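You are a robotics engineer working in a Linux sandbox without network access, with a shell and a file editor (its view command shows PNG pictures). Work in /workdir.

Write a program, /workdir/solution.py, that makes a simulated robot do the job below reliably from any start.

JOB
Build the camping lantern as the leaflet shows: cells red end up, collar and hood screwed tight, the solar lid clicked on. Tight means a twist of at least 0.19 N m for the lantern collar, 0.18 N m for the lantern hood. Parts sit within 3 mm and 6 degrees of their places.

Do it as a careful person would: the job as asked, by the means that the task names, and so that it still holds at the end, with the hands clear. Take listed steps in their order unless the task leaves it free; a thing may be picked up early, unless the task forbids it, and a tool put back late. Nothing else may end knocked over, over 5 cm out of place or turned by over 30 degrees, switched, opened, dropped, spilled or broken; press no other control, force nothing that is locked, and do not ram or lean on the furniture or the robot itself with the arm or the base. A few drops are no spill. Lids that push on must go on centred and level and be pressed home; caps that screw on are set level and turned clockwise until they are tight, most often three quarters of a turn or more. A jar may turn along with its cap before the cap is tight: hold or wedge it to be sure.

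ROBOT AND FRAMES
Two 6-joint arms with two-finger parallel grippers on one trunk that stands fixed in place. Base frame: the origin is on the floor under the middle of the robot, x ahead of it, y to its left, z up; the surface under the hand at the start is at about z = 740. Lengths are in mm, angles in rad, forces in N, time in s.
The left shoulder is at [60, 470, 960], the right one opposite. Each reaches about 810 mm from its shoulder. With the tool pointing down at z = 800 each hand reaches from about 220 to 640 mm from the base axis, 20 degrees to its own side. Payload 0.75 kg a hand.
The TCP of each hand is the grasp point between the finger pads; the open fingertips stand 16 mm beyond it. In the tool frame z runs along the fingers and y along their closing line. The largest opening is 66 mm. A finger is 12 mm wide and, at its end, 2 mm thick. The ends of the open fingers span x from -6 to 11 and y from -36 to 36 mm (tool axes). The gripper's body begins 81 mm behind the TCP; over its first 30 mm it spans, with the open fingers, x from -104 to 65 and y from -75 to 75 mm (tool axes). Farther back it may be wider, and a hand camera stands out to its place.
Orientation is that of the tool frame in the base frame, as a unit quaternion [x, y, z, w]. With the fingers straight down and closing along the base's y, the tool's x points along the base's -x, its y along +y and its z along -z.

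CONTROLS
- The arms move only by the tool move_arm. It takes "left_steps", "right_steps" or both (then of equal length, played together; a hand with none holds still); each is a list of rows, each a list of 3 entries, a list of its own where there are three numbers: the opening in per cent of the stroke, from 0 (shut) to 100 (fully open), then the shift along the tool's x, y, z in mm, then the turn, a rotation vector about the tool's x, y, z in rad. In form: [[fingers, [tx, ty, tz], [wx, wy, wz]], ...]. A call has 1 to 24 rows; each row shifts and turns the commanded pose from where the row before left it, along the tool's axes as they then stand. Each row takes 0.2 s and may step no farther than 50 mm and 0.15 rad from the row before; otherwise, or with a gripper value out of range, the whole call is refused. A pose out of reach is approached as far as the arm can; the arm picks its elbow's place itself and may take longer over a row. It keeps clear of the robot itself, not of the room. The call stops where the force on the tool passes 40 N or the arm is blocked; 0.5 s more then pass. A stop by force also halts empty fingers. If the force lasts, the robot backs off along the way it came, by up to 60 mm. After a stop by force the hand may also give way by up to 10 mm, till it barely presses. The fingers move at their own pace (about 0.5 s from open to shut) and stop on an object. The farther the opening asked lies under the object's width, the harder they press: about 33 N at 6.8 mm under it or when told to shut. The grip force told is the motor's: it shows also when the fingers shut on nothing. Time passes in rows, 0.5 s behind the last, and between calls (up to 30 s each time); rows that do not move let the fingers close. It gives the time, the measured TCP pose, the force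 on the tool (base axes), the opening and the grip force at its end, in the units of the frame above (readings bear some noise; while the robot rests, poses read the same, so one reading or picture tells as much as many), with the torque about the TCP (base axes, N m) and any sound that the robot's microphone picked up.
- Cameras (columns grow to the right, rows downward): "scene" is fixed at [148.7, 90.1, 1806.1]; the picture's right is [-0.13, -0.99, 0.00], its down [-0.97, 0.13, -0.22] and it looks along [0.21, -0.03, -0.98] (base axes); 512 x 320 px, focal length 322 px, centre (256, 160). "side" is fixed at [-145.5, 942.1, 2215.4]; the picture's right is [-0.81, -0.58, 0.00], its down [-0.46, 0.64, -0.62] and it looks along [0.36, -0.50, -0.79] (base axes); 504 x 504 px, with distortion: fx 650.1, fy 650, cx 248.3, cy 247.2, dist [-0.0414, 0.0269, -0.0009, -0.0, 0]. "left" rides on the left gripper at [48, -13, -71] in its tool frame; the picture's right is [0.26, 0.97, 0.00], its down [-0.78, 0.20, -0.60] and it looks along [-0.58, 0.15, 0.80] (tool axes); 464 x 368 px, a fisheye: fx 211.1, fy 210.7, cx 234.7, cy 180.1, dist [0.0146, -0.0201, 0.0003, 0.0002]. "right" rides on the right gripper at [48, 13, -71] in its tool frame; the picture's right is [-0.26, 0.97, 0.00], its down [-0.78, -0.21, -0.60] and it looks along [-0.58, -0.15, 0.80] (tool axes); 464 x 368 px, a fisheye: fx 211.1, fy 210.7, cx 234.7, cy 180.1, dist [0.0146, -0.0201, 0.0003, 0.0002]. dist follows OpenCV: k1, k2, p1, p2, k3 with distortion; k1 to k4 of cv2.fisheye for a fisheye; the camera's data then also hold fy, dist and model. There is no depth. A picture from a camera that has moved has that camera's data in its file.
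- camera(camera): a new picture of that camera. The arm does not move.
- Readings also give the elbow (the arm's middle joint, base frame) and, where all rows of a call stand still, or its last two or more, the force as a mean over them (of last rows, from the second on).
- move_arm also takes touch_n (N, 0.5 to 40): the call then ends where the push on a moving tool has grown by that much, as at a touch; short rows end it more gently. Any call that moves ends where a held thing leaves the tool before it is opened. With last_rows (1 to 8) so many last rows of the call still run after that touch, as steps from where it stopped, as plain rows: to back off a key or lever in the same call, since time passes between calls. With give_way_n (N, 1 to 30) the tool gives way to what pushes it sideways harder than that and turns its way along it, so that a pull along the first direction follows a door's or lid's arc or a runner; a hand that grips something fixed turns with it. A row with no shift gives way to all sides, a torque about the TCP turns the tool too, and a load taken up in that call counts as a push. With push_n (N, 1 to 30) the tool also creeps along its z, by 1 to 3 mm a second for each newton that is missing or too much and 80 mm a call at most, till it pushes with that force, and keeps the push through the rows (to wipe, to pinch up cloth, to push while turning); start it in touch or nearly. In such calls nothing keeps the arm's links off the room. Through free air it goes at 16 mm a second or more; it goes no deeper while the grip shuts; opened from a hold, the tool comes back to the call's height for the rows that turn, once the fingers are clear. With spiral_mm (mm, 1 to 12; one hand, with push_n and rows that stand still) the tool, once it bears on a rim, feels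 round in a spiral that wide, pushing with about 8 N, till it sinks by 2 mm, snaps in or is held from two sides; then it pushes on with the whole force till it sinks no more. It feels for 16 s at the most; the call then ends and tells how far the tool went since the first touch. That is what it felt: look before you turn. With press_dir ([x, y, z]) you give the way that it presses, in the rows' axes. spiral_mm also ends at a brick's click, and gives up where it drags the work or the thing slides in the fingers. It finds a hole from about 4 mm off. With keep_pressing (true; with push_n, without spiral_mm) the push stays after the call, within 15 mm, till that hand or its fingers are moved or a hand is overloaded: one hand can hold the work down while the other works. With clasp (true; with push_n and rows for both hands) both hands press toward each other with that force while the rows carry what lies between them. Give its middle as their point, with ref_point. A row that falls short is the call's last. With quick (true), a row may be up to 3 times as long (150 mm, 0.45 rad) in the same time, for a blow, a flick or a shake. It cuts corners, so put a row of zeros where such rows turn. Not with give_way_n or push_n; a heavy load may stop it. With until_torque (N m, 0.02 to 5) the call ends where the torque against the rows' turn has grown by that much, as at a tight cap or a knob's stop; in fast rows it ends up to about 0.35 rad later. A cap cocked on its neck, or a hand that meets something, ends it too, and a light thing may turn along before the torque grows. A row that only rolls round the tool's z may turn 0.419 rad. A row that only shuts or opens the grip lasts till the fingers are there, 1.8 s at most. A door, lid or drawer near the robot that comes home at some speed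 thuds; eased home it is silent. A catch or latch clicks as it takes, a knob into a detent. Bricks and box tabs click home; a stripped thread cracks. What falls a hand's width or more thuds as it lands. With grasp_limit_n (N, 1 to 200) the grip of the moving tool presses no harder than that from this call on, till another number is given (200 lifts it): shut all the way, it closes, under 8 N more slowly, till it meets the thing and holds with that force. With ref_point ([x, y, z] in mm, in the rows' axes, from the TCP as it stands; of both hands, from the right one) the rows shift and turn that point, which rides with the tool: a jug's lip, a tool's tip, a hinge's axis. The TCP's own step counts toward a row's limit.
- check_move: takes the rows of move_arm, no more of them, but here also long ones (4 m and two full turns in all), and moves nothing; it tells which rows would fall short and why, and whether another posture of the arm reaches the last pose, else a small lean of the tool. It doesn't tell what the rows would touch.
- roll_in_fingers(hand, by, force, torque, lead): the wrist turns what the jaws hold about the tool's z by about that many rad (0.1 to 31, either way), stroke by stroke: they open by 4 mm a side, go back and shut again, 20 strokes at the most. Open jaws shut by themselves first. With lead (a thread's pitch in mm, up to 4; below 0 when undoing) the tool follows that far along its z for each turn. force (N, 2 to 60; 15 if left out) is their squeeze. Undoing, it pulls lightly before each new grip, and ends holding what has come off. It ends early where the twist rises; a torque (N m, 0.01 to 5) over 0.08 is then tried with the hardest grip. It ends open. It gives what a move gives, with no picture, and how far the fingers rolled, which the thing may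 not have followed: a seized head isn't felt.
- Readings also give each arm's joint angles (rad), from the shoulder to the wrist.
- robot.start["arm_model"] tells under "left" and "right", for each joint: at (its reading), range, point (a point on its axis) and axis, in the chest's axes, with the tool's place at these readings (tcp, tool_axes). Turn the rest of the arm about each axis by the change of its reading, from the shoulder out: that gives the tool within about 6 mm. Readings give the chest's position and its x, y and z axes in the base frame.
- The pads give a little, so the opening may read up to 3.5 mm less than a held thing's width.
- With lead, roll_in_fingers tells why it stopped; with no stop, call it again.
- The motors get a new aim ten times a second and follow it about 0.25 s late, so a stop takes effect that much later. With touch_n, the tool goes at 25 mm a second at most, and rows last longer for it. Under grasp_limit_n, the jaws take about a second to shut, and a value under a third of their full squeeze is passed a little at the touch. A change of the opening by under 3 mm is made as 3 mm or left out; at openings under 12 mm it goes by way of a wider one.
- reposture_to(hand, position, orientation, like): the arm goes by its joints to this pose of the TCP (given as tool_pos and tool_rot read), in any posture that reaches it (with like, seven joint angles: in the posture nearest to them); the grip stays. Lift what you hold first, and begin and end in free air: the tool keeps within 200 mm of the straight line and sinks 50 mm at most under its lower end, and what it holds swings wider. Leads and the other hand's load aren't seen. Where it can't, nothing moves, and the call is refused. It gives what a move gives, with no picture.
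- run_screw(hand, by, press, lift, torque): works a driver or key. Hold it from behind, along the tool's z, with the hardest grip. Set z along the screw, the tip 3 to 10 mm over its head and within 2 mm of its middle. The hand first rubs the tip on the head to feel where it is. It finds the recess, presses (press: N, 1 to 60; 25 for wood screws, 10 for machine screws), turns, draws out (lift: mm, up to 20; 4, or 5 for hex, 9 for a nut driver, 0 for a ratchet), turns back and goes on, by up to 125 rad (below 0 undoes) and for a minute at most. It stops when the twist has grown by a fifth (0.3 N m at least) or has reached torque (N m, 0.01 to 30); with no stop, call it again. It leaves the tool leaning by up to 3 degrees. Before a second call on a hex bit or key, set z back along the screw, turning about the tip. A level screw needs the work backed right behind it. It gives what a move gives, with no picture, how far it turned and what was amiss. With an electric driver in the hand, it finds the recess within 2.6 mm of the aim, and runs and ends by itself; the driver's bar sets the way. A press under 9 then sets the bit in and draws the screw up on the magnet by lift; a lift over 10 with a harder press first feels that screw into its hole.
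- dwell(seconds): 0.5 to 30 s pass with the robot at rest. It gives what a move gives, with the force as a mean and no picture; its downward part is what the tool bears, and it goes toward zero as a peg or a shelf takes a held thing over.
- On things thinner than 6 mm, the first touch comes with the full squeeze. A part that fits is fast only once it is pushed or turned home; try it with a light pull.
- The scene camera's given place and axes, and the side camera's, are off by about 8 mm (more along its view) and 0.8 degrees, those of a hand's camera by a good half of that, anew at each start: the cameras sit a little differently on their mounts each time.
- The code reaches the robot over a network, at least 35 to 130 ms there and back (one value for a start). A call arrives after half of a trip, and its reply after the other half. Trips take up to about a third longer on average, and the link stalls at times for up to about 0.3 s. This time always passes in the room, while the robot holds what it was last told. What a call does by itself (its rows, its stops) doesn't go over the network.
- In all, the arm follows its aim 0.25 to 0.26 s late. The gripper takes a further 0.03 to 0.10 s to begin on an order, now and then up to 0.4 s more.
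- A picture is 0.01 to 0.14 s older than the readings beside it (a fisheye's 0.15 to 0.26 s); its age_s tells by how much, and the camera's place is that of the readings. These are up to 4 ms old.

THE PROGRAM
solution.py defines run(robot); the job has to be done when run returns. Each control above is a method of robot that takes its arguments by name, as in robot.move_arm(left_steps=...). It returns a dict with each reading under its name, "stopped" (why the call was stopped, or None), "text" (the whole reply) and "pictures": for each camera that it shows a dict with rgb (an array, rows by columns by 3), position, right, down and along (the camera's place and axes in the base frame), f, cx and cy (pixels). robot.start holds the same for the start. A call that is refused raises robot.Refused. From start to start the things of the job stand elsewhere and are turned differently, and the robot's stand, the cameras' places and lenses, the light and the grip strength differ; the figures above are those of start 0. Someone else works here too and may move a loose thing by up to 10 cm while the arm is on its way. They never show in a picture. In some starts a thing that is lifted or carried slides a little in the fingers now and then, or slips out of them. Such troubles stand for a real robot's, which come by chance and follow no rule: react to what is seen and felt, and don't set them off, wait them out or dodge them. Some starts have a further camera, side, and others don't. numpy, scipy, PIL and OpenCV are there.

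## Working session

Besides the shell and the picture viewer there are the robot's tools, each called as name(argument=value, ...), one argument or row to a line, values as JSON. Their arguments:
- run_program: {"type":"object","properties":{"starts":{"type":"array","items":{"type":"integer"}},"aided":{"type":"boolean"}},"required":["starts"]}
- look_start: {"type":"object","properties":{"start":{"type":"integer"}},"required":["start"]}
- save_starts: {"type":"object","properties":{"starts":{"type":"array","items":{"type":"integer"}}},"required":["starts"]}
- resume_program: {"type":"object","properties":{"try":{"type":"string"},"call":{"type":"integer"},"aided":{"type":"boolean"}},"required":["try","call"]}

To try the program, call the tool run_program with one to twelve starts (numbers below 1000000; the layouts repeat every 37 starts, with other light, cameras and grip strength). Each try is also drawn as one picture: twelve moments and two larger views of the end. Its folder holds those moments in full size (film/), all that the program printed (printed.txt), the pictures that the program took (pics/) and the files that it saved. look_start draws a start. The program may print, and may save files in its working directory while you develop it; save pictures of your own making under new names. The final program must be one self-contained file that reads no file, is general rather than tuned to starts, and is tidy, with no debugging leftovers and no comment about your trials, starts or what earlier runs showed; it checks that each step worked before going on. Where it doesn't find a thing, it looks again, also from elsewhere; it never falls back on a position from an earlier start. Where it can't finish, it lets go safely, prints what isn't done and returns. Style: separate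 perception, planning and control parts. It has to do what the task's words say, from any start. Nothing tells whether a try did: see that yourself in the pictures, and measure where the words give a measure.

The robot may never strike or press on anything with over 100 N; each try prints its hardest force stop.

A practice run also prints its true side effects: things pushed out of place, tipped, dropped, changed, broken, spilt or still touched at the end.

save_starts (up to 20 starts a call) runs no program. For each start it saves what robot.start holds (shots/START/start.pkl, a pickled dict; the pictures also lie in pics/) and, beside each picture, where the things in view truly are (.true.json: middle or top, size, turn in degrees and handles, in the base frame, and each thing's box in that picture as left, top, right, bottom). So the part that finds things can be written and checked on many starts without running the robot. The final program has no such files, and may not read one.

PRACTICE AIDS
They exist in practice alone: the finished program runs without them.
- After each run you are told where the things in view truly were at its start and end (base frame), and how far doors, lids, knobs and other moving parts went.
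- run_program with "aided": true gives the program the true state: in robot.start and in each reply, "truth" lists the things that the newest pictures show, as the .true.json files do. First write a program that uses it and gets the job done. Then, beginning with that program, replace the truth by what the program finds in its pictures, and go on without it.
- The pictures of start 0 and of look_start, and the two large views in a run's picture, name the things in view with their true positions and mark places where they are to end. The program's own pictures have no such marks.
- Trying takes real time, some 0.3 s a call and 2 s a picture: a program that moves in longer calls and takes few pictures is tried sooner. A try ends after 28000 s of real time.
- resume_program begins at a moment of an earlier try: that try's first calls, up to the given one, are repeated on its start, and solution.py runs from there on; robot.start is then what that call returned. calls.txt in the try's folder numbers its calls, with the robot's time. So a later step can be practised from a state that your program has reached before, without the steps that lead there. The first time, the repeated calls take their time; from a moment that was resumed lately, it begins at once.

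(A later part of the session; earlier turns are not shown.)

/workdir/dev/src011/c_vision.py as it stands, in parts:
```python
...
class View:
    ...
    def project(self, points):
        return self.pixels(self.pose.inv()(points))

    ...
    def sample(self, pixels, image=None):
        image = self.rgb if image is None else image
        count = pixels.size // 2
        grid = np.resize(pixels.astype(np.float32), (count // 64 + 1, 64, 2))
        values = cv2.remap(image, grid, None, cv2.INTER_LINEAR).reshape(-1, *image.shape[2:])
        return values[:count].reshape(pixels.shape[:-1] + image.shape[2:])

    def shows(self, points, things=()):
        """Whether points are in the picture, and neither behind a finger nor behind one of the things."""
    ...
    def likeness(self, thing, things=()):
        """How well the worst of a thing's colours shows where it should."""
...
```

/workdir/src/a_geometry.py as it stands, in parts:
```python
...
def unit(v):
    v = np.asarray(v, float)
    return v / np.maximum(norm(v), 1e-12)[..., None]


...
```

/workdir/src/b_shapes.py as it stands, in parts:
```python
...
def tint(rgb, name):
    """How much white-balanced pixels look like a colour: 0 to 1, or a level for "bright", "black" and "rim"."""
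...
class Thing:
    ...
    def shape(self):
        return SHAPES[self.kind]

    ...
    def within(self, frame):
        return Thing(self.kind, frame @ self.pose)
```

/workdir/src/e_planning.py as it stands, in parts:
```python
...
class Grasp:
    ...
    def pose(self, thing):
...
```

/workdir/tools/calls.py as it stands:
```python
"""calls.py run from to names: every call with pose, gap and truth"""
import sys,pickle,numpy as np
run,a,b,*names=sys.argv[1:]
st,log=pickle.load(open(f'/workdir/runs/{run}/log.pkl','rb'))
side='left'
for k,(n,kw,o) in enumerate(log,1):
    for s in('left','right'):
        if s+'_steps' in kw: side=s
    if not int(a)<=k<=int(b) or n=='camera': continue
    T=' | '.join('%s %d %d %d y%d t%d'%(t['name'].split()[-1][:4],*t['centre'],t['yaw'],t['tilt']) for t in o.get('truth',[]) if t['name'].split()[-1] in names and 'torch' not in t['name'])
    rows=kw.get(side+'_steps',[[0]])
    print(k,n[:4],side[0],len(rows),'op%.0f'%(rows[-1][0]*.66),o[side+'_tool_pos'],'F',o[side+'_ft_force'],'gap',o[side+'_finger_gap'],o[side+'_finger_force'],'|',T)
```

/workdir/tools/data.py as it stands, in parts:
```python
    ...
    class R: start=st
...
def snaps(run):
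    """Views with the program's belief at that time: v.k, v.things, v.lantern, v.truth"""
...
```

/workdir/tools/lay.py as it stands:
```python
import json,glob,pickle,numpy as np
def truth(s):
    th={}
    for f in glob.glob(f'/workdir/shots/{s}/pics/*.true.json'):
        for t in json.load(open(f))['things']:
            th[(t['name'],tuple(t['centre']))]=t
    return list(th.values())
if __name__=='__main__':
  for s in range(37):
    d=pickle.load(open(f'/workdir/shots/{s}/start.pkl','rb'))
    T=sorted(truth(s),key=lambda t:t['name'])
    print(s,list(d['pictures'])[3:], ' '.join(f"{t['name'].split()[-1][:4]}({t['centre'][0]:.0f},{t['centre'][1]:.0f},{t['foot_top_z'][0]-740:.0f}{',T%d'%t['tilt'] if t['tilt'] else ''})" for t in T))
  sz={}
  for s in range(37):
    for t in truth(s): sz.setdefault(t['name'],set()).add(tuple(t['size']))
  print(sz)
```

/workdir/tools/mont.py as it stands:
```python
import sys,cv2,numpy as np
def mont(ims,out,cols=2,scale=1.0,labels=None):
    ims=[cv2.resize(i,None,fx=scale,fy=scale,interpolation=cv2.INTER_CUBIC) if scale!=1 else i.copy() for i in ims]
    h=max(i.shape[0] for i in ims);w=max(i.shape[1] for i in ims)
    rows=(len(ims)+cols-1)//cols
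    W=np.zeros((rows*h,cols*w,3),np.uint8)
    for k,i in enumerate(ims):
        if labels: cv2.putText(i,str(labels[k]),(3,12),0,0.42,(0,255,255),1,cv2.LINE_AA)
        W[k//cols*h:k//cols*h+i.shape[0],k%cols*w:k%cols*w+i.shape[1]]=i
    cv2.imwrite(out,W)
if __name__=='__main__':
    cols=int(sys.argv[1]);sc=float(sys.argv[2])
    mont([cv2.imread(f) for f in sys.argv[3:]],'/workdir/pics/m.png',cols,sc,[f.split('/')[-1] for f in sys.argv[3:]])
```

```bash
cd /workdir && cat src/a_geometry.py src/c_vision.py
```

```text
"""Builds the camping lantern: three cells, collar, lamp tower, globe, mirror cone, hood and solar lid.

The file has five parts: geometry, perception, planning, control and the job itself.
Lengths are in mm, angles in rad, forces in N and torques in N m.
"""
import itertools
from contextlib import suppress

import cv2
import numpy as np
from scipy.spatial.transform import Rotation

# ======================================================================================
# Geometry
# ======================================================================================

note = lambda *a: None  # build:drop
TABLE = 740.0
UP = np.array([0.0, 0.0, 1.0])
DEG = np.pi / 180
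SIDES = ("left", "right")
JOINTS = [0, 1, 3, 4, 5, 6]


def norm(v):
    return np.linalg.norm(v, axis=-1)


def unit(v):
    v = np.asarray(v, float)
    return v / np.maximum(norm(v), 1e-12)[..., None]


def wrap(angle, period=2 * np.pi):
    return (angle + period / 2) % period - period / 2


def ramp(x, zero, one):
    return np.clip((x - zero) / (one - zero), 0, 1)


def heading(angle):
    return np.stack([np.cos(angle), np.sin(angle), np.zeros_like(angle, float)], -1)


def bearing(v):
    return np.arctan2(v[1], v[0])


def rot(w):
    """The matrix of a rotation vector."""
    return cv2.Rodrigues(np.asarray(w, float))[0]


def rotvec(R):
    return Rotation.from_matrix(R).as_rotvec()


def swing(a, b):
    """The shortest rotation vector that takes direction a to direction b."""
    axis = np.cross(a, b)
    return unit(axis) * np.arctan2(norm(axis), np.dot(a, b))


class Pose:
    """A rigid transform."""

    def __init__(self, p=(0, 0, 0), R=None):
        self.p = np.array(p, float)
        self.R = np.eye(3) if R is None else R

    def __matmul__(self, other):
        return Pose(self.R @ other.p + self.p, self.R @ other.R)

    def __call__(self, points):
        return np.asarray(points, float) @ self.R.T + self.p

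    @property
    def axis(self):
        return self.R[:, 2]

    def inv(self):
        return Pose(-self.R.T @ self.p, self.R.T)

    def shifted(self, by):
        return Pose(self.p + by, self.R)

    def at_level(self, z):
        return Pose((*self.p[:2], z), self.R)

    def nudged(self, twist):
        """Shifted by twist[:3] and turned about its origin by twist[3:], both in the outer axes."""
        return Pose(self.p + twist[:3], rot(twist[3:]) @ self.R)

    def turned(self, w, about):
        return Pose(about + rot(w) @ (self.p - about), rot(w) @ self.R)

    def levelled(self):
        return Pose(self.p, rot(swing(self.axis, UP)) @ self.R)

    def twist_to(self, other):
        return np.r_[other.p - self.p, rotvec(other.R @ self.R.T)]


class Chain:
    """The nominal kinematics of one arm."""

    def __init__(self, start, side):
        model = start["arm_model"][side]
        chest = np.array(start["chest position"], float)
        self.at = np.array(model["at"])[JOINTS]
        self.range = np.array(model["range"])[JOINTS]
        self.points = np.array(model["point"])[JOINTS] + chest
        self.axes = unit(np.array(model["axis"])[JOINTS])
        self.tool = Pose(model["tcp"] + chest, Rotation.from_matrix(np.array(model["tool_axes"]).T).as_matrix())
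        self.shoulder = self.points[1]
        self.wrist = self.tool.inv()(self.points[4])
        self.reach = norm(self.points[2] - self.points[1]) + norm(self.points[4] - self.points[2]) - 16

    def links(self, q):
        """The tool's pose, and a point and the direction of each joint's axis."""
        link, points, axes = Pose(), [], []
        for point, axis, angle in zip(self.points, self.axes, q - self.at):
            points.append(link(point))
            axes.append(link.R @ axis)
            turn = rot(axis * angle)
            link = link @ Pose(point - turn @ point, turn)
        return link @ self.tool, np.array(points), np.array(axes)

    def forward(self, q):
        return self.links(q)[0]

    def jacobian(self, q):
        tool, points, axes = self.links(q)
        return tool, np.vstack([np.cross(axes, tool.p - points).T, axes.T])

    def inverse(self, pose, q):
        """Joint angles near q that give the pose, or None."""
        q = np.array(q, float)
        for _ in range(40):
            tool, J = self.jacobian(q)
            step = np.linalg.lstsq(J, tool.twist_to(pose), rcond=None)[0]
            size = np.abs(step).max()
            q += step * min(1, 0.3 / max(size, 1e-9))
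            if size < 1e-4:
                return q
        return None

    def allows(self, q):
        """Whether a posture keeps off the joints' limits, a straight elbow and a straight wrist."""
        margin = np.array([0.15, 0.05, 0.15, 0.15, 0.12, 0.15])
        inside = np.all((q > self.range[:, 0] + margin) & (q < self.range[:, 1] - margin))
        return inside and q[4] > 0.25 and self.stretch(self.forward(q)) < self.reach + 9

    def guess(self, pose):
        """A rough posture for a pose: the elbow up, the wrist bent down."""
        here, there = self.points[4] - self.shoulder, pose(self.wrist) - self.shoulder
        slew = wrap(np.arctan2(there[1], there[0]) - np.arctan2(here[1], here[0]))
        q = np.array([self.at[0] + slew * self.axes[0, 2], 0.3, 1.3, 0.0, 1.3, 0.0])
        tool, _, axes = self.links(q)
        q[5] = rotvec(rot(swing(pose.axis, tool.axis)) @ pose.R @ tool.R.T) @ axes[5]
        return q

    def stretch(self, pose):
        """How far the wrist is from the shoulder."""
        return norm(pose(self.wrist) - self.shoulder)
from b_shapes import *  # build:drop


# ======================================================================================
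# Perception: pictures, and fitting shapes to them
# ======================================================================================

class View:
    """A picture of a hand's fisheye camera, with the arm's state at that moment."""

    def __init__(self, picture, model, q, gap, held=None):
        rgb = picture["rgb"].astype(np.float32)
        coarse = rgb[::3, ::3]
        mat = coarse[tint(coarse, "mat") > 0.9]
        if len(mat) > 600:
            model.balance = MAT_COLOUR / np.median(mat, 0)
        self.rgb = rgb * model.balance.astype(np.float32)
        self.focal = np.array([picture["f"], picture["fy"]])
        self.centre = np.array([picture["cx"], picture["cy"]])
        self.bend = np.r_[picture["dist"][::-1], 1]
        self.model, self.q, self.gap, self.held = model, q, gap, held
        self.place()

    def place(self):
        """Takes the camera's pose from the arm's model, and marks the pixels that show the room."""
        self.tool = self.model.forward(self.q)
        self.jacobian = self.model.chain.jacobian(self.q + self.model.errors[:6])[1]
        self.pose = self.tool @ self.model.mount
        free = np.zeros(self.rgb.shape[:2], np.uint8)
        cv2.circle(free, tuple(int(c) for c in self.centre), int(self.focal[0] * 1.05), 1, -1)
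        for sign in (1, -1):
            corners = self.pixels(self.model.mount.inv()((FINGER_SECTIONS + (0, self.gap / 2, 0)) * (1, sign, 1)))
            for pair in zip(corners, corners[1:]):
                cv2.fillConvexPoly(free, cv2.convexHull(np.concatenate(pair).round().astype(np.int32)), 0)
        self.free = cv2.erode(free, np.ones((5, 5), np.uint8), borderValue=0)

    def pixels(self, points):
        """Where points, given in the camera's axes, lie in the picture."""
        off = np.maximum(norm(points[..., :2]), 1e-9)
        angle = np.minimum(np.arctan2(off, points[..., 2]), 1.6)
        return points[..., :2] * (angle * np.polyval(self.bend, angle ** 2) / off)[..., None] * self.focal + self.centre

    def project(self, points):
        return self.pixels(self.pose.inv()(points))

    def rays(self, pixels):
        flat = (np.asarray(pixels, float) - self.centre) / self.focal
        angle = off = np.maximum(norm(flat), 1e-9)
        for _ in range(5):
            angle = off / np.polyval(self.bend, angle ** 2)
        return np.concatenate([flat * (np.sin(angle) / off)[..., None], np.cos(angle)[..., None]], -1) @ self.pose.R.T

    def on_level(self, pixels, z):
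        """Where the pixels' sight lines meet a level."""
        rays = self.rays(pixels)
        return self.pose.p + rays * ((z - self.pose.p[2]) / np.minimum(rays[..., 2:], -1e-3))

    def sample(self, pixels, image=None):
        image = self.rgb if image is None else image
        count = pixels.size // 2
        grid = np.resize(pixels.astype(np.float32), (count // 64 + 1, 64, 2))
        values = cv2.remap(image, grid, None, cv2.INTER_LINEAR).reshape(-1, *image.shape[2:])
        return values[:count].reshape(pixels.shape[:-1] + image.shape[2:])

    def shows(self, points, things=()):
        """Whether points are in the picture, and neither behind a finger nor behind one of the things."""
        shown = self.sample(self.project(points), self.free) > 0
        for thing in things:
            local = thing.pose.inv()
            shown &= ~thing.shape.hit(local(self.pose.p), local(points))
        if self.held:
            local = (self.tool @ self.held.pose).inv()
            shown &= ~self.held.shape.hit(local(self.pose.p), local(points), margin=1.2)
        return shown

    def across(self, points, tangents, inward):
        """The pixels of edge points, and the directions that lead out across the edges."""
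        pixels = self.project(points)
        along = unit(self.project(points + 0.01 * tangents) - pixels)
        normals = np.c_[along[:, 1], -along[:, 0]]
        into = ((self.project(points + 0.01 * inward) - pixels) * normals).sum(1)
        return pixels, normals * np.where(into > 0, -1, 1)[:, None]

    def seek_edges(self, pixels, normals, colour, reach):
        """Seeks along the normals where the colour ends. Gives how far out that is, and whether it was found."""
        steps = np.arange(-reach - 2, reach + 2.01, 0.5)
        level = tint(self.sample(pixels[:, None] + normals[:, None] * steps[:, None]), colour)
        sums = np.cumsum(np.pad(level, ((0, 0), (1, 0))), 1)
        at = np.arange(4, len(steps) - 4)
        drop = (sums[:, at] - sums[:, at - 4] - sums[:, at + 5] + sums[:, at + 1]) / 4
        best = np.argmax(np.tanh(drop) - 0.15 * (steps[at] / reach) ** 2, 1)
        offsets = steps[at][best]
        window = np.arange(-2.5, 2.51, 0.25)
        for _ in range(2):
            light = self.sample(pixels[:, None] + normals[:, None] * (offsets[:, None] + window)[..., None]) ** 1.5
            outside = light[:, -4:].mean(1, keepdims=True)
            contrast = light[:, :4].mean(1, keepdims=True) - outside
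            share = ((light - outside) * contrast).sum(-1) / ((contrast ** 2).sum(-1) + 1e-3)
            offsets = offsets + np.clip((np.clip(share[:, 3:-3], -0.2, 1.2) - 0.5).sum(1) / 4, -0.7, 0.7)
        return offsets, drop[np.arange(len(pixels)), best] > 0.45

    def seek_rim(self, pixels, normals, widths, reach):
        """Seeks along the normals for the middle of a pale line that is so many pixels wide."""
        def level(offsets):
            return tint(self.sample(pixels[:, None] + normals[:, None] * offsets[..., None]), "rim")

        steps, flank = np.arange(-reach, reach + 0.01, 0.5), widths[:, None] / 2 + 1.8
        crest = level(steps) - np.maximum(level(steps - flank), level(steps + flank))
        best = np.argmax(np.tanh(crest) - 0.15 * (steps / reach) ** 2, 1)
        offsets, window = steps[best], np.linspace(-1, 1, 17) * flank
        for _ in range(2):
            light = level(offsets[:, None] + window)
            light = np.maximum(light - light[:, [0, -1]].max(1, keepdims=True), 1e-6)
            offsets = offsets + (light * window).sum(1) / light.sum(1)
        return offsets, crest[np.arange(len(pixels)), best] > 0.3

    def edges_of(self, thing, things, reach):
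        """Matches a thing's edges: their points, the pixels found, the normals and whether each was found."""
        points, tangents, inward, colours, outline = thing.shape.edges(thing.pose.inv()(self.pose.p))
        points, tangents, inward = thing.pose(points), tangents @ thing.pose.R.T, inward @ thing.pose.R.T
        keep = self.shows(points, things) if len(points) else np.zeros(0, bool)
        for other in things:
            local = other.pose.inv()
            alike = outline & np.isin(colours, other.shape.colours) & (colours != "rim")
            keep &= ~(alike & other.shape.hit(local(self.pose.p), local(points), beyond=True))
        points, colours = points[keep], colours[keep]
        pixels, normals = self.across(points, tangents[keep], inward[keep])
        found = np.zeros(len(points), bool)
        for colour in set(colours):
            these = colours == colour
            if colour == "rim":
                widths = 2 * self.focal[0] / norm(points[these] - self.pose.p)
                offsets, found[these] = self.seek_rim(pixels[these], normals[these], widths, reach)
            else:
                offsets, found[these] = self.seek_edges(pixels[these], normals[these], colour, reach)
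            pixels[these] += normals[these] * offsets[:, None]
        return points, pixels, normals, found

    def share(self, points, colour, things=()):
        """How much of what shows at the points has the colour; nan where too few of them show."""
        shown = self.shows(points, things)
        return tint(self.sample(self.project(points[shown])), colour).mean() if shown.sum() > 2 else np.nan

    def likeness(self, thing, things=()):
        """How well the worst of a thing's colours shows where it should."""
        points, normals, colours = thing.shape.skin
        points = thing.pose(points)
        front = (normals @ thing.pose.R.T * unit(self.pose.p - points)).sum(1) > 0.35
        shares = [self.share(points[front & (colours == colour)], colour, [thing, *things])
                  for colour in set(colours[front]) - {"", "rim"}]
        return min((share for share in shares if np.isfinite(share)), default=float(thing.shape.clear))


class Fit:
    """The pose of a rigid group of things that best explains the edges in some views.

    The things' poses are given in the group's frame. That frame is sought near `start`, with `spread` as the
    doubt about its shift and turn. It stands in the base frame, or in the tool's frame with `in_hand`.
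    """

    EDGE_NOISE = 0.8

    def __init__(self, views, things, start, spread, reaches=(6, 3, 2), others=(), in_hand=False):
        self.pose = start
        prior = np.diag(1 / np.array(spread, float) ** 2)
        for reach in reaches:
            misses, slopes, found = (np.concatenate(column) for column in zip(
                *(self._misses(view, things, others, reach, view.tool if in_hand else Pose()) for view in views)))
            pull, step = prior @ start.twist_to(self.pose), np.zeros(6)
            for _ in range(5):
                weights = found / (1 + ((misses + slopes @ step) / (reach / 4)) ** 2) / self.EDGE_NOISE ** 2
                information = slopes.T @ (slopes * weights[:, None]) + prior
                step = -np.linalg.solve(information, slopes.T @ (weights * misses) + pull)
            self.pose = self.pose.nudged(step)
        self.misses = (misses + slopes @ step)[found]
        self.matched, self.expected = int((np.abs(self.misses) < 1.0).sum()), len(found)
        self.support = self.matched / max(self.expected, 12)
        self.doubt = np.sqrt(np.diag(np.linalg.inv(information)))

    def _misses(self, view, things, others, reach, parent):
        """How far the edges lie off, how that changes with the group's pose, and which were found at all."""
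        placed = [thing.within(parent @ self.pose) for thing in things]
        points, pixels, normals, found = (np.concatenate(column) for column in zip(
            *(view.edges_of(thing, [*placed, *others], reach) for thing in placed)))
        shifted = view.project(points + np.r_[np.zeros((1, 3)), parent.R.T * 0.01][:, None])
        misses = ((shifted - pixels) * normals).sum(-1)
        slopes = (misses[1:] - misses[0]).T / 0.01
        return misses[0], np.c_[slopes, np.cross(parent.inv()(points) - self.pose.p, slopes)], found


def fit_mount(model, views):
    """Finds how the camera sits on the hand, from the edges of the fingers at several openings."""
    nominal, spread = model.mount, np.array([4, 4, 4, 0.005, 0.005, 0.005])
    twist = np.zeros(6)
    for reach in (30, 30, 20, 10, 5, 2):
        matches = []
        for view in views:
            edges = []
            for (first, last, inward, *least), sign in itertools.product(FINGER_EDGES, (1, -1)):
                if view.gap >= least[int(sign * nominal.p[1] > 0)]:
                    line = np.linspace(first, last, 4 + int(norm(np.subtract(first, last)) / 6))
                    line = (line + (0, view.gap / 2, 0)) * (1, sign, 1)
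                    edges += [(point, unit(line[-1] - line[0]), inward) for point in line]
            points, tangents, inward = np.array(edges).transpose(1, 0, 2)
            view.pose = nominal.nudged(twist)
            pixels, normals = view.across(points, tangents, inward)
            offsets, found = view.seek_edges(pixels, normals, "black", reach)
            matches.append((points[found], (pixels + normals * offsets[:, None])[found], normals[found]))
        points, pixels, normals = (np.concatenate(column) for column in zip(*matches))
        for _ in range(4):
            misses = np.array([((views[0].pixels(nominal.nudged(twist + step).inv()(points)) - pixels) * normals).sum(1)
                               for step in np.r_[np.zeros((1, 6)), np.eye(6) * 1e-5]])
            slopes = (misses[1:] - misses[0]).T / 1e-5
            weights = 1 / ((reach / 5) ** 2 + misses[0] ** 2)
            twist -= np.linalg.solve(slopes.T @ (slopes * weights[:, None]) + np.diag(spread ** -2.0),
                                     slopes.T @ (weights * misses[0]) + twist / spread ** 2)
    model.mount = nominal.nudged(twist)
    return np.median(np.abs(misses[0])) < 0.5


class ArmModel:
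    """Where an arm's tool and camera truly are, given its readings."""

    SPREAD = np.array([0.015, 0.015, 0.02, 0.035, 0.035, 0.04, 6, 6, 4])

    def __init__(self, start, side):
        self.chain = Chain(start, side)
        self.errors = np.zeros(9)
        self.balance = np.ones(3)
        picture = start["pictures"][side]
        axes = Rotation.from_matrix(np.array([picture["right"], picture["down"], picture["along"]]).T)
        self.mount = self.chain.tool.inv() @ Pose(picture["position"], axes.as_matrix())

    def forward(self, q):
        return self.chain.forward(q + self.errors[:6]).shifted(self.errors[6:])

    def inverse(self, pose, q):
        q = self.chain.inverse(pose.shifted(-self.errors[6:]), q + self.errors[:6])
        return None if q is None else q - self.errors[:6]

    def slack(self, pose):
        """How much farther the arm could well stretch."""
        return self.chain.reach - self.chain.stretch(pose.shifted(-self.errors[6:]))

    def posture(self, pose):
        """The joint angles that give a true pose, or None where it is out of reach."""
        if self.slack(pose) < -9:
            return None
        q = self.inverse(pose, self.chain.guess(pose))
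        return q if q is not None and self.chain.allows(q) else None
```

```bash
cd /workdir && cat src/b_shapes.py; cat tools/data.py; cat dev/rec.py
```

```text
from a_geometry import *  # build:drop


# ======================================================================================
# Perception: what the things look like
# ======================================================================================

MAT_COLOUR = np.array([80.0, 145.0, 122.0])


def tint(rgb, name):
    """How much white-balanced pixels look like a colour: 0 to 1, or a level for "bright", "black" and "rim"."""
    if name.startswith("not "):
        return 1 - tint(rgb, name[4:])
    r, g, b = rgb[..., 0] + 4, rgb[..., 1] + 4, rgb[..., 2] + 4
    if name == "green":
        return ramp(b / g, 0.74, 0.52) * ramp(r / g, 0.85, 0.7) * ramp(g, 25, 45)
    if name == "yellow":
        return ramp(b / r, 0.92, 0.65) * ramp(r / g, 0.68, 0.86) * ramp(r / g, 1.55, 1.35) * ramp(g, 40, 65)
    if name == "red":
        return ramp(r / g, 1.05, 1.4) * ramp(b / g, 0.55, 0.75) * ramp(r, 50, 80)
    if name == "pale":
        return ramp(r / g, 0.64, 0.8) * ramp(r / g, 1.4, 1.15) * ramp(b / g, 0.55, 0.72) * ramp(g, 50, 80)
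    if name == "silver":
        return ramp(r / g, 0.7, 0.86) * ramp(r / g, 1.4, 1.15) * ramp(b / g, 0.6, 0.75)
    if name == "white":
        return tint(rgb, "silver") * ramp(r, 110, 170)
    if name == "dark":
        return ramp(np.maximum(r, g), 155, 115)
    if name == "glass":
        return ramp(r / g, 0.58, 0.66) * ramp(r / g, 1.2, 1.1) * ramp(b / g, 0.82, 0.88) * ramp(g, 50, 80)
    if name == "mat":
        return ramp(r / g, 0.76, 0.68) * ramp(b / g, 0.62, 0.72) * ramp(b / g, 1.1, 1.0) * ramp(g, 40, 60)
    if name == "bright":
        return np.log(r + g + b + 20) / 0.4
    if name == "black":
        return -np.log(g + 10) / 0.9
    return np.log(np.minimum(r, b) + 10) / 0.25


class Shape:
    """The edges, skin and bulk of a part, in its own frame: the origin is the middle of its underside.

    The profile runs up the outside; each entry is a radius, a height and the colour from there to the next.
    A part with corners is a prism, and its radii are those of its corners. The top may have bores, as
    (x, y, radius), spots of another colour, as (x, y, radius, colour), and a square panel of some width.
    """

    def __init__(self, *profile, corners=0, bores=(), spots=(), panel=0.0, period=0.0):
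        self.profile = np.array([entry[:2] for entry in profile], float)
        self.colours = [entry[2] for entry in profile[:-1]]
        self.radius, self.height = self.profile.max(0)
        self.body = self.profile[self.profile[:, 0] > 4, 1].max()
        self.corners, self.bores, self.period = corners, bores, period
        self.width = 2 * self.radius * (np.cos(np.pi / corners) if corners else 1)
        self.clear = "rim" in self.colours
        self.depth_doubt = 100 / self.radius
        self.slopes = unit(np.diff(self.profile, axis=0))
        walls = [(a, b) for a, b in zip(self.profile, self.profile[1:]) if b[1] > a[1]]
        self.drums, self.hull = ([(pick(a[0], b[0]), a[1], b[1]) for a, b in walls] for pick in (min, max))
        creases = [self._ring(k) for k in range(1, len(profile) - 1)] + [self._bore(*bore) for bore in bores]
        if corners:
            creases.append(self._uprights())
        if panel:
            creases.append(self._panel(panel))
        if self.clear:
            points, out = self._around(self.radius - 1, 72)
            creases = [self._crease(points + UP * self.height, (0 * out, UP), (-UP, out), ("", "rim"), True)]
        self.creases = [np.concatenate(column) for column in zip(*creases)]
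        self.skin = self._skin(spots)

    def _around(self, radius, count):
        """Points round the axis and their outward directions."""
        angles = (np.arange(count) + 0.5) * 2 * np.pi / count
        if not self.corners:
            return heading(angles) * radius, heading(angles)
        off = wrap(angles, 2 * np.pi / self.corners)
        return heading(angles) * (radius * np.cos(np.pi / self.corners) / np.cos(off))[:, None], heading(angles - off)

    @staticmethod
    def _crease(points, normals, inward, colours, convex):
        count = len(points)
        return (points, np.stack(np.broadcast_arrays(*normals), 1), np.stack(np.broadcast_arrays(*inward), 1),
                np.array([colours] * count, dtype="U12"), np.full(count, convex))

    def _ring(self, k):
        radius, height = self.profile[k]
        points, out = self._around(radius, 72 if radius > 15 else 24)
        (ar, az), (br, bz) = self.slopes[k - 1:k + 1]
        return self._crease(points + UP * height, (out * az - UP * ar, out * bz - UP * br),
                            (-out * ar - UP * az, out * br + UP * bz), self.colours[k - 1:k + 1], ar * bz > az * br)

    def _bore(self, x, y, radius):
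        out = heading(np.linspace(0, 2 * np.pi, 24 if radius > 5 else 12, endpoint=False))
        return self._crease(out * radius + (x, y, self.height), (0 * out, UP), (-UP, out), ("", "bright"), True)

    def _panel(self, width):
        out = heading(np.repeat(np.arange(4), 11) * np.pi / 2)
        points = (out / 2 + np.cross(UP, out) * np.tile(np.linspace(-0.3, 0.3, 11), 4)[:, None]) * width
        return self._crease(points + UP * self.height, (0 * out, UP), (-UP, out), ("", "bright"), True)

    def _uprights(self):
        heights = np.arange(2, self.height, 4)
        half = np.pi / self.corners
        angles = np.repeat((2 * np.arange(self.corners) + 1) * half, len(heights))
        points = heading(angles) * self.radius + np.tile(heights, self.corners)[:, None] * UP
        return self._crease(points, (heading(angles - half), heading(angles + half)),
                            (heading(angles - half - np.pi / 2), heading(angles + half + np.pi / 2)),
                            self.colours[1:2] * 2, True)

    def _skin(self, spots):
        patches = []
        for a, b, (dr, dz), colour in zip(self.profile, self.profile[1:], self.slopes, self.colours):
            bands = max(1, round(norm(b - a) / 5))
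            for radius, height in a + (b - a) * (np.arange(bands)[:, None] + 0.5) / bands:
                points, out = self._around(radius, max(8, round(radius)))
                patches.append((points + UP * height, out * dz - UP * dr, np.full(len(points), "glass" if self.clear else colour, dtype="U12")))
        points, normals, colours = (np.concatenate(column) for column in zip(*patches))
        for x, y, radius, colour in spots:
            off = norm(points - (x, y, self.height)) / radius
            colours[off < 1.15], colours[off < 0.75] = "", colour
        return points, normals, colours

    def _flanks(self, eye):
        """Where the round walls turn away from the eye."""
        for a, b, colour in zip(self.profile, self.profile[1:], self.colours):
            if self.corners or not colour or b[1] - a[1] < 3:
                continue
            cosine = (a[0] + (eye[2] - a[1]) * (b[0] - a[0]) / (b[1] - a[1])) / max(np.hypot(*eye[:2]), 1e-6)
            if abs(cosine) < 1:
                count = round((b[1] - a[1]) / 3)
                rz = a + (b - a) * (np.arange(count)[:, None] + 0.5) / count
                for sign in (1, -1):
                    out = np.tile(heading(np.arctan2(eye[1], eye[0]) + sign * np.arccos(cosine)), (count, 1))
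                    yield (out * rz[:, :1] + UP * rz[:, 1:], unit(out * (b[0] - a[0]) + UP * (b[1] - a[1])), -out,
                           np.full(count, colour, dtype="U12"), np.ones(count, bool))

    def edges(self, eye):
        """The edges that face the eye: points, tangents, ways into the face, its colour, and if it's an outline."""
        points, normals, inward, colours, convex = self.creases
        facing = np.einsum("nki,ni->nk", normals, unit(eye - points))
        front = facing > 0
        outline = (front[:, 0] != front[:, 1]) & convex
        border = front.all(1) & (colours[:, 0] != colours[:, 1])
        shaded = (facing > 0.15).all(1) & ~border & convex & (normals[:, 1, 2] > 0.9)
        rows, face = np.arange(len(points)), (front[:, 1] & ~(border & (colours[:, 1] == ""))).astype(int)
        colour = np.where(shaded, "bright", colours[rows, face])
        keep = (outline | (border | shaded) & (norm(points[:, :2]) > 5)) & (colour != "")
        found = (points, np.cross(normals[:, 1], inward[:, 1]), inward[rows, face], colour, outline)
        return [np.concatenate(column) for column in zip([column[keep] for column in found], *self._flanks(eye))]

    def hit(self, eye, points, beyond=False, margin=-0.25):
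        """Whether the sight lines to the points pass through the part before them, or else beyond them."""
        way = points - eye
        a, b = np.maximum((way[:, :2] ** 2).sum(1), 1e-9), way[:, :2] @ eye[:2]
        rise = np.where(np.abs(way[:, 2]) < 1e-9, 1e-9, way[:, 2])
        hits = np.zeros(len(points), bool)
        for radius, low, high in self.drums:
            radius = radius * (np.cos(np.pi / self.corners) if self.corners else 1) + margin
            root = np.sqrt(np.maximum(b * b - a * (eye[:2] @ eye[:2] - radius ** 2), 0))
            ends = np.sort([(low - margin - eye[2]) / rise, (high + margin - eye[2]) / rise], 0)
            near, far = (-b - root) / a, (-b + root) / a
            wall = (far - near) / 1000
            for enter, leave in ((near, near + wall), (far - wall, far)) if self.clear else ((near, far),):
                enter, leave = np.maximum(enter, ends[0]), np.minimum(leave, ends[1])
                hits |= (enter < leave) & ((leave > 1) if beyond else (enter < 1) & (leave > 0))
        return hits


CELL_HOLES = heading(np.arange(3) * 2 * np.pi / 3) * 14.0
SHAPES = {
    "foot": Shape((0, 0, ""), (29, 0, ""), (29, 1.6, "green"), (29, 29.8, "green"), (25.4, 29.8, "green"),
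                  (25.4, 39.8, "green"), (0, 39.8), bores=[(x, y, 7.6) for x, y, _ in CELL_HOLES],
                  spots=[(x, y, 7.6, "dark") for x, y, _ in CELL_HOLES], period=2 * np.pi / 3),
    "cell": Shape((0, 0, ""), (7, 0, "pale"), (7, 39.5, "red"), (7, 48.5, "red"), (3, 48.5, ""), (0, 48.5)),
    "collar": Shape((0, 0, "yellow"), (29, 0, "yellow"), (29, 30, "yellow"), (23, 30, "yellow"),
                    (23, 36, "yellow"), (2.5, 36, ""), (2.5, 106, ""), (0, 106)),
    "tower": Shape((0, 0, "pale"), (10.5, 0, "pale"), (10.5, 40, "pale"), (0, 40), corners=6, bores=[(0, 0, 3)],
                   period=np.pi / 3),
    "globe": Shape((24.5, 0, ""), (26.5, 0, ""), (26.5, 60, "rim"), (24.5, 60, ""), (24.5, 0)),
    "cone": Shape((0, 0, ""), (12, 0, ""), (24, 14, ""), (27.2, 14, ""), (27.2, 18, "silver"), (0, 18),
                  bores=[(0, 0, 3)]),
    "hood": Shape((0, 0, "green"), (29, 0, "green"), (29, 13.7, "green"), (20, 13.7, "green"), (20, 17.8, "green"),
                  (0, 17.8), spots=[(0, 0, 24, "not dark")]),
    "lid": Shape((0, 0, "yellow"), (26.2, 0, "yellow"), (26.2, 9.8, "yellow"), (0, 9.8),
                 spots=[(0, 0, 20, "not yellow")], panel=33.0, period=np.pi / 2),
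}

# A finger, in the tool's axes, with y counted outward from where its tip touches.
FINGERTIP = 16.3
FINGER_SECTIONS = np.array([[(x, y, z) for x in xs for y in ys] for xs, ys, z in (
    ((-2, 8), (0, 2.2), FINGERTIP), ((-21, 19), (5, 25), -36), ((-26, 29), (6, 31), -47), ((-28, 29), (7, 36), -60),
    ((-24, 24), (8, 42), -81))], float)
# Its sharp edges: both ends, the way into the finger, and the least opening at which each finger shows them.
FINGER_EDGES = (((-2.9, 0.3, 13.5), (-26.0, 6.7, -50.5), (1, 0, 0), 0, 50),
                ((-1.0, 0.0, 16.3), (6.0, 0.0, 16.3), (0, 0, -1), 0, 50),
                ((8.7, 3.8, 12.5), (16.5, 20.6, -26.5), (-1, 0, -1), 0, 0),
                ((13.0, 7.2, -55.7), (19.0, 7.2, -55.7), (0, 0, -1), 0, np.inf),
                ((7.4, 4.7, -30.5), (10.0, 6.0, -43.5), (1, 0, 0), 0, np.inf))


class Thing:
    """A part and its pose: in the base frame, or in the tool's frame while it is held."""

    def __init__(self, kind, pose):
        self.kind, self.pose = kind, pose

    @property
    def shape(self):
        return SHAPES[self.kind]

    @property
    def upright(self):
        return self.pose.axis[2] > 0.9

    @property
    def middle(self):
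        return self.pose(UP * self.shape.body / 2)

    @property
    def shoulder(self):
        """The level of the top of its body."""
        return self.pose.p[2] + (self.shape.body if self.upright else self.shape.radius)

    @property
    def points(self):
        return self.pose(self.shape.skin[0])

    def distance(self, points):
        """How far points are from the part's bulk."""
        local = self.pose.inv()(points)
        out, up = norm(local[..., :2]), local[..., 2]
        return np.min([np.hypot(np.maximum(out - radius, 0), np.clip(up, low, high) - up)
                       for radius, low, high in self.shape.hull], 0)

    def overlaps(self, other):
        return norm((self.middle - other.middle)[:2]) < 0.7 * (self.shape.radius + other.shape.radius)

    def within(self, frame):
        return Thing(self.kind, frame @ self.pose)
import sys; sys.path[:0]=['/workdir/src','/workdir/tools']
import pickle,glob,time,os
os.environ['OMP_NUM_THREADS']='1';os.environ['OPENBLAS_NUM_THREADS']='1'
from f_control import *
from lay import truth
from mont import mont
cv2.setNumThreads(1)
np.set_printoptions(suppress=True,linewidth=200,precision=2)
STARTS=[13, 24, 33, 12, 7, 31, 23, 35, 34, 16, 28, 4]
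def load(run):
    st,log=pickle.load(open(f'/workdir/runs/{run}/log.pkl','rb'))
    files=sorted((f for f in glob.glob(f'/workdir/runs/{run}/pics/*.png') if '/000_' not in f),key=lambda f:int(f.split('/')[-1].split('_')[0]))
    pics=[p for n,k,o in log for p in o.get('pictures',{}).values()]
    assert len(pics)<=len(files)
    for p,f in zip(pics,files[len(files)-len(pics):]): p['rgb']=cv2.imread(f)[...,::-1];p['file']=f
    return st,log
def views(run,mount=True):
    st,log=load(run)
    class R: start=st
    A={s:Arm(R,s) for s in SIDES};V=[]
    for k,(name,kw,o) in enumerate(log):
        if name=='camera':
            a=A[kw['camera']];a.read(last);V.append(View(o['pictures'][a.side],a.model,a.q,a.gap));V[-1].k=k+1;V[-1].side=a.side
        else: last=o
    if mount:
      for s in SIDES: fit_mount(A[s].model,[v for v in V if v.side==s][:4])
    for v in V: v.place()
    return A,V
def true_things(s):
    return [Thing(t['name'].split()[-1],Pose([*t['centre'][:2],t['foot_top_z'][0]],rot(UP*t['yaw']*DEG))) for t in truth(s%37) if t['name'].split()[-1] in SHAPES and 'torch' not in t['name'] and not t['tilt']]
def crop(v,ts,n=200,h=None,others=()):
    ts=ts if isinstance(ts,list) else [ts];t=ts[0]
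    uv=v.project(t.middle);h=(h or max(t.shape.radius*1.9,36))*211/norm(v.pose.p-t.middle);s=n/(2*h)
    A=np.array([[s,0,n/2-s*uv[0]],[0,s,n/2-s*uv[1]]]);im=cv2.warpAffine(v.rgb.clip(0,255).astype(np.uint8)[...,::-1],A,(n,n),flags=cv2.INTER_CUBIC)
    for t in ts:
        P,px,nr,f=v.edges_of(t,[*ts,*others],2)
        for u,ff in zip(v.project(P),f): cv2.circle(im,tuple((A@np.r_[u,1]).round().astype(int).tolist()),0 if n<250 else 1,(255,0,255) if ff else (255,0,0),-1)
    return im
def calibrated(s):
    _,err,G=[r for r in pickle.load(open('/workdir/tools/cal007.pkl','rb')) if r[0]==s][0]
    A,V=views(f'007_start{s}')
    for k,e in zip(SIDES,err): A[k].model.errors=e
    for v in V: v.place()
    return A,V,G
def snaps(run):
    """Views with the program's belief at that time: v.k, v.things, v.lantern, v.truth"""
    st,log=load(run);out=[]
    un=lambda t:t and Thing(t[0],Pose(t[1],t[2]))
    for s in pickle.load(open(f'/workdir/runs/{run}/snap.pkl','rb')):
        if s['things'] is None: continue
        m=ArmModel(st,s['side']);m.errors=s['errors'];m.mount=Pose(*s['mount']);m.balance=s['balance']
        pic=log[s['k']-1][2]['pictures'][s['side']]
        v=View(pic,m,s['q'],s['gap'],un(s['held']));v.k=s['k'];v.file=pic['file'];v.things=[un(t) for t in s['things']];v.lantern=None
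        if s['lantern']: v.lantern=Lantern(Pose(*s['lantern'][0]));v.lantern.parts=[un(t) for t in s['lantern'][1]]
        v.truth=log[s['k']-2][2].get('truth');out.append(v)
    return out
def scene_of(run):
    """(scene, models) just after the survey"""
    st,log=load(run);S=pickle.load(open(f'/workdir/runs/{run}/snap.pkl','rb'));M={};V=[]
    for side in SIDES:
        mine=[s for s in S if s['side']==side];m=M[side]=ArmModel(st,side);m.mount=Pose(*mine[-1]['mount']);m.errors=mine[-1]['errors']
        V+=[View(log[s['k']-1][2]['pictures'][side],m,s['q'],s['gap']) for s in mine[4:17]]
    if not all(m.errors.any() for m in M.values()):
        for m in M.values(): m.errors=np.zeros(9)
        for v in V: v.place()
        calibrate(list(M.values()),[s for v in V for s in standing_parts(v,MARKS,UNCALIBRATED)])
    things=[Thing(t[0],Pose(t[1],t[2])) for t in next(s for s in S if s['things'])['things']]
    return Scene(V,things),list(M.values())
import pickle, traceback
class Recorder:
    def __init__(s, robot):
        s.robot, s.start, s.Refused, s.log = robot, robot.start, robot.Refused, []
    def __getattr__(s, name):
        def call(**kw):
            o = getattr(s.robot, name)(**kw)
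            s.log.append((name, kw, {**o, 'pictures': {c: {k: v for k, v in p.items() if k != 'rgb'} for c, p in o.get('pictures', {}).items()}})); return o
        return call
_run, _look, _init = run, Arm.look, Builder.__init__
REC, SNAPS, BUILDERS = None, [], []
Builder.__init__ = lambda s, r: (_init(s, r), BUILDERS.append(s))[0]
def _pack(t): return None if t is None else (t.kind, t.pose.p.copy(), t.pose.R.copy())
def _mylook(a):
    v = _look(a); sc = BUILDERS[-1].scene
    SNAPS.append(dict(k=len(REC.log), side=a.side, errors=a.model.errors.copy(), mount=(a.model.mount.p, a.model.mount.R), balance=a.model.balance, q=a.q, gap=a.gap, held=_pack(a.held),
        things=sc and [_pack(t) for t in sc.things], lantern=sc and sc.lantern and ((sc.lantern.pose.p, sc.lantern.pose.R), [_pack(t) for t in sc.lantern.parts])))
    return v
Arm.look = _mylook
def note(*a):
    REC.notes.append((len(REC.log), ' '.join(str(np.round(x, 2)) if isinstance(x, (np.ndarray, float, np.floating)) else str(x) for x in a)))
def run(robot):
    global REC
    np.set_printoptions(suppress=True, linewidth=200)
    REC = r = Recorder(robot); r.notes = []
    try:
        _run(r)
    except Exception:
        print(traceback.format_exc()[-900:])
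    finally:
        pickle.dump((dict(robot.start), r.log), open('log.pkl', 'wb'))
        pickle.dump(SNAPS, open('snap.pkl', 'wb'))
        open('notes.txt', 'w').write(''.join(f'{k} {t}\n' for k, t in r.notes))
```

```bash
cd /workdir && cat > tools/g1.py <<'E'
from data import *
ims=[]
for run,ks in (('013_start117',(528,600,616,632)),('013_start113',(557,)),('013_start23',(486,515)),('013_start53',(517,))):
    V=snaps(run)
    for k in ks:
        v=min(V,key=lambda v:abs(v.k-k))
        im=v.rgb.clip(0,255).astype(np.uint8)[...,::-1].copy()
        ts=[t for t in v.things if t.kind=='globe']+([v.held.within(v.tool)] if v.held else [])
        for t in ts:
            points,normals,colours=t.shape.skin;P=t.pose(points);front=(normals@t.pose.R.T*unit(v.pose.p-P)).sum(1)>0.35
            sh=v.shows(P,[t])&front
            c=v.sample(v.project(P[sh]))
            if sh.any(): print(run,v.k,sh.sum(),np.median(c,0),np.median((c[:,0]+4)/(c[:,1]+4)),np.median((c[:,2]+4)/(c[:,1]+4)),v.likeness(t))
            for u,l in zip(v.project(P[sh]),tint(c,'glass')): im[int(round(u[1])),int(round(u[0]))]=(255,0,255) if l>0.5 else (255,0,0)
        cv2.putText(im,f'{run[4:]} {v.k}',(5,15),0,0.5,(0,255,255))
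        ims.append(im)
while len(ims)%4: ims.append(ims[0]*0)
cv2.imwrite('/workdir/pics/g1.png',np.vstack([np.hstack(ims[i:i+4]) for i in range(0,len(ims),4)]))
E
cd tools && python3 g1.py; cd ..; python3 tools/calls.py 013_start117 610 619 globe | cut -c1-220; python3 tools/calls.py 013_start113 552 560 globe | cut -c1-220;  python3 tools/calls.py 013_start23 508 518 globe | cut -c1-220
```

```text
013_start117 528 114 [ 95.01 147.18 116.45] 0.6712457 0.8282021 0.4726836
013_start117 600 109 [ 94.81 147.52 117.88] 0.67937315 0.85436887 0.50638455
013_start117 616 125 [ 97.66 143.55 126.17] 0.7083462 0.8974541 0.6593871
013_start117 632 101 [ 93.64 152.06 115.45] 0.6389153 0.7896869 0.37571618
013_start23 485 4 [144.08 161.2  159.38] 0.89918333 0.98952967 1.0
013_start23 515 125 [104.83 140.01 132.21] 0.7541197 0.9470175 1.0
013_start53 516 127 [ 98.82 132.91 125.47] 0.7504105 0.9462059 0.9921031
610 move l 1 op66 [491.4, 92.0, 793.7] F [0.7, -0.5, -1.3] gap 65.8 0.1 | glob 489 90 770 y40 t0
611 move l 1 op66 [491.5, 91.9, 794.0] F [-0.2, 0.0, -1.3] gap 65.8 0.0 | glob 489 90 770 y40 t0
612 move l 1 op66 [491.4, 91.9, 794.6] F [0.4, -0.5, -2.4] gap 65.8 0.1 | glob 489 90 770 y40 t0
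613 move l 4 op0 [491.6, 91.8, 795.0] F [0.0, -0.2, -0.4] gap 52.2 33.7 | glob 489 90 770 y40 t0
614 move l 3 op0 [493.4, 90.9, 816.2] F [2.6, -1.8, -2.2] gap 52.2 32.9 | glob 491 90 792 y40 t0
615 dwel l 1 op0 [493.5, 90.8, 816.7] F [1.4, -1.3, -0.5] gap 52.2 32.9 | glob 491 90 792 y40 t0
617 move l 18 op0 [477.7, 93.4, 935.3] F [3.2, -3.2, 0.5] gap 0.0 25.6 | glob 485 95 770 y35 t0
618 move l 1 op0 [477.5, 93.6, 942.3] F [2.2, -2.4, -1.0] gap 0.0 26.2 | glob 485 95 770 y35 t0
619 move l 12 op8 [478.0, 93.6, 944.5] F [2.1, -2.1, -1.7] gap 8.0 0.0 | glob 485 95 770 y35 t0
552 move l 1 op66 [458.0, -143.8, 794.0] F [1.4, -2.3, -0.4] gap 65.9 0.1 | glob 455 -143 770 y-175 t0
553 move l 1 op66 [457.4, -143.4, 793.2] F [-3.5, 4.2, 1.0] gap 65.9 0.1 | glob 455 -143 770 y-175 t0
554 move l 4 op0 [457.5, -145.0, 795.5] F [0.2, 0.6, 1.5] gap 51.4 32.7 | glob 455 -144 771 y-176 t1
555 move l 3 op0 [458.0, -144.2, 813.1] F [3.5, -6.2, -3.0] gap 51.4 33.1 | glob 456 -143 788 y-176 t1
556 dwel l 1 op0 [457.8, -144.1, 813.2] F [3.7, -5.5, -3.4] gap 51.4 33.1 | glob 456 -143 789 y-176 t1
558 move l 20 op0 [467.7, -78.4, 864.5] F [-1.9, 0.8, 0.5] gap 0.0 25.5 | glob 466 -108 770 y-174 t0
559 move l 1 op0 [469.1, -80.4, 868.7] F [0.5, -1.1, -1.5] gap 0.0 26.0 | glob 466 -108 770 y-174 t0
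560 move l 12 op8 [470.0, -80.6, 873.5] F [1.2, -0.2, -1.4] gap 8.1 0.1 | glob 466 -108 770 y-174 t0
508 move l 1 op66 [537.0, 143.0, 798.7] F [6.4, -4.8, -1.2] gap 65.9 0.0 | glob 534 143 770 y-100 t0
509 move l 1 op66 [536.6, 142.6, 798.5] F [-2.6, 1.3, 0.4] gap 65.9 0.1 | glob 534 143 770 y-100 t0
510 move l 1 op66 [535.4, 143.1, 797.3] F [-3.7, 2.6, 0.9] gap 65.9 0.0 | glob 534 143 770 y-100 t0
511 move l 1 op66 [535.6, 143.7, 796.1] F [-5.4, 3.3, 0.4] gap 65.9 0.1 | glob 534 143 770 y-100 t0
512 move l 4 op0 [535.4, 144.2, 795.4] F [-3.5, 2.9, 1.8] gap 52.7 33.2 | glob 534 143 770 y-100 t0
513 move l 3 op0 [534.0, 145.9, 813.1] F [0.4, -0.7, -1.5] gap 52.7 32.3 | glob 533 145 788 y-100 t1
514 dwel l 1 op0 [533.9, 145.8, 813.9] F [0.4, -0.3, -1.7] gap 52.7 32.7 | glob 533 145 788 y-100 t1
516 move l 20 op0 [525.6, 152.2, 913.9] F [1.9, -1.1, -0.8] gap 0.0 26.2 | glob 528 150 770 y-112 t0
517 move l 1 op0 [525.9, 151.5, 920.6] F [7.2, -5.0, 0.9] gap 0.0 26.2 | glob 528 150 770 y-112 t0
518 move l 12 op8 [525.2, 152.5, 924.7] F [-1.1, 1.0, -1.2] gap 8.0 0.2 | glob 528 150 770 y-112 t0
```

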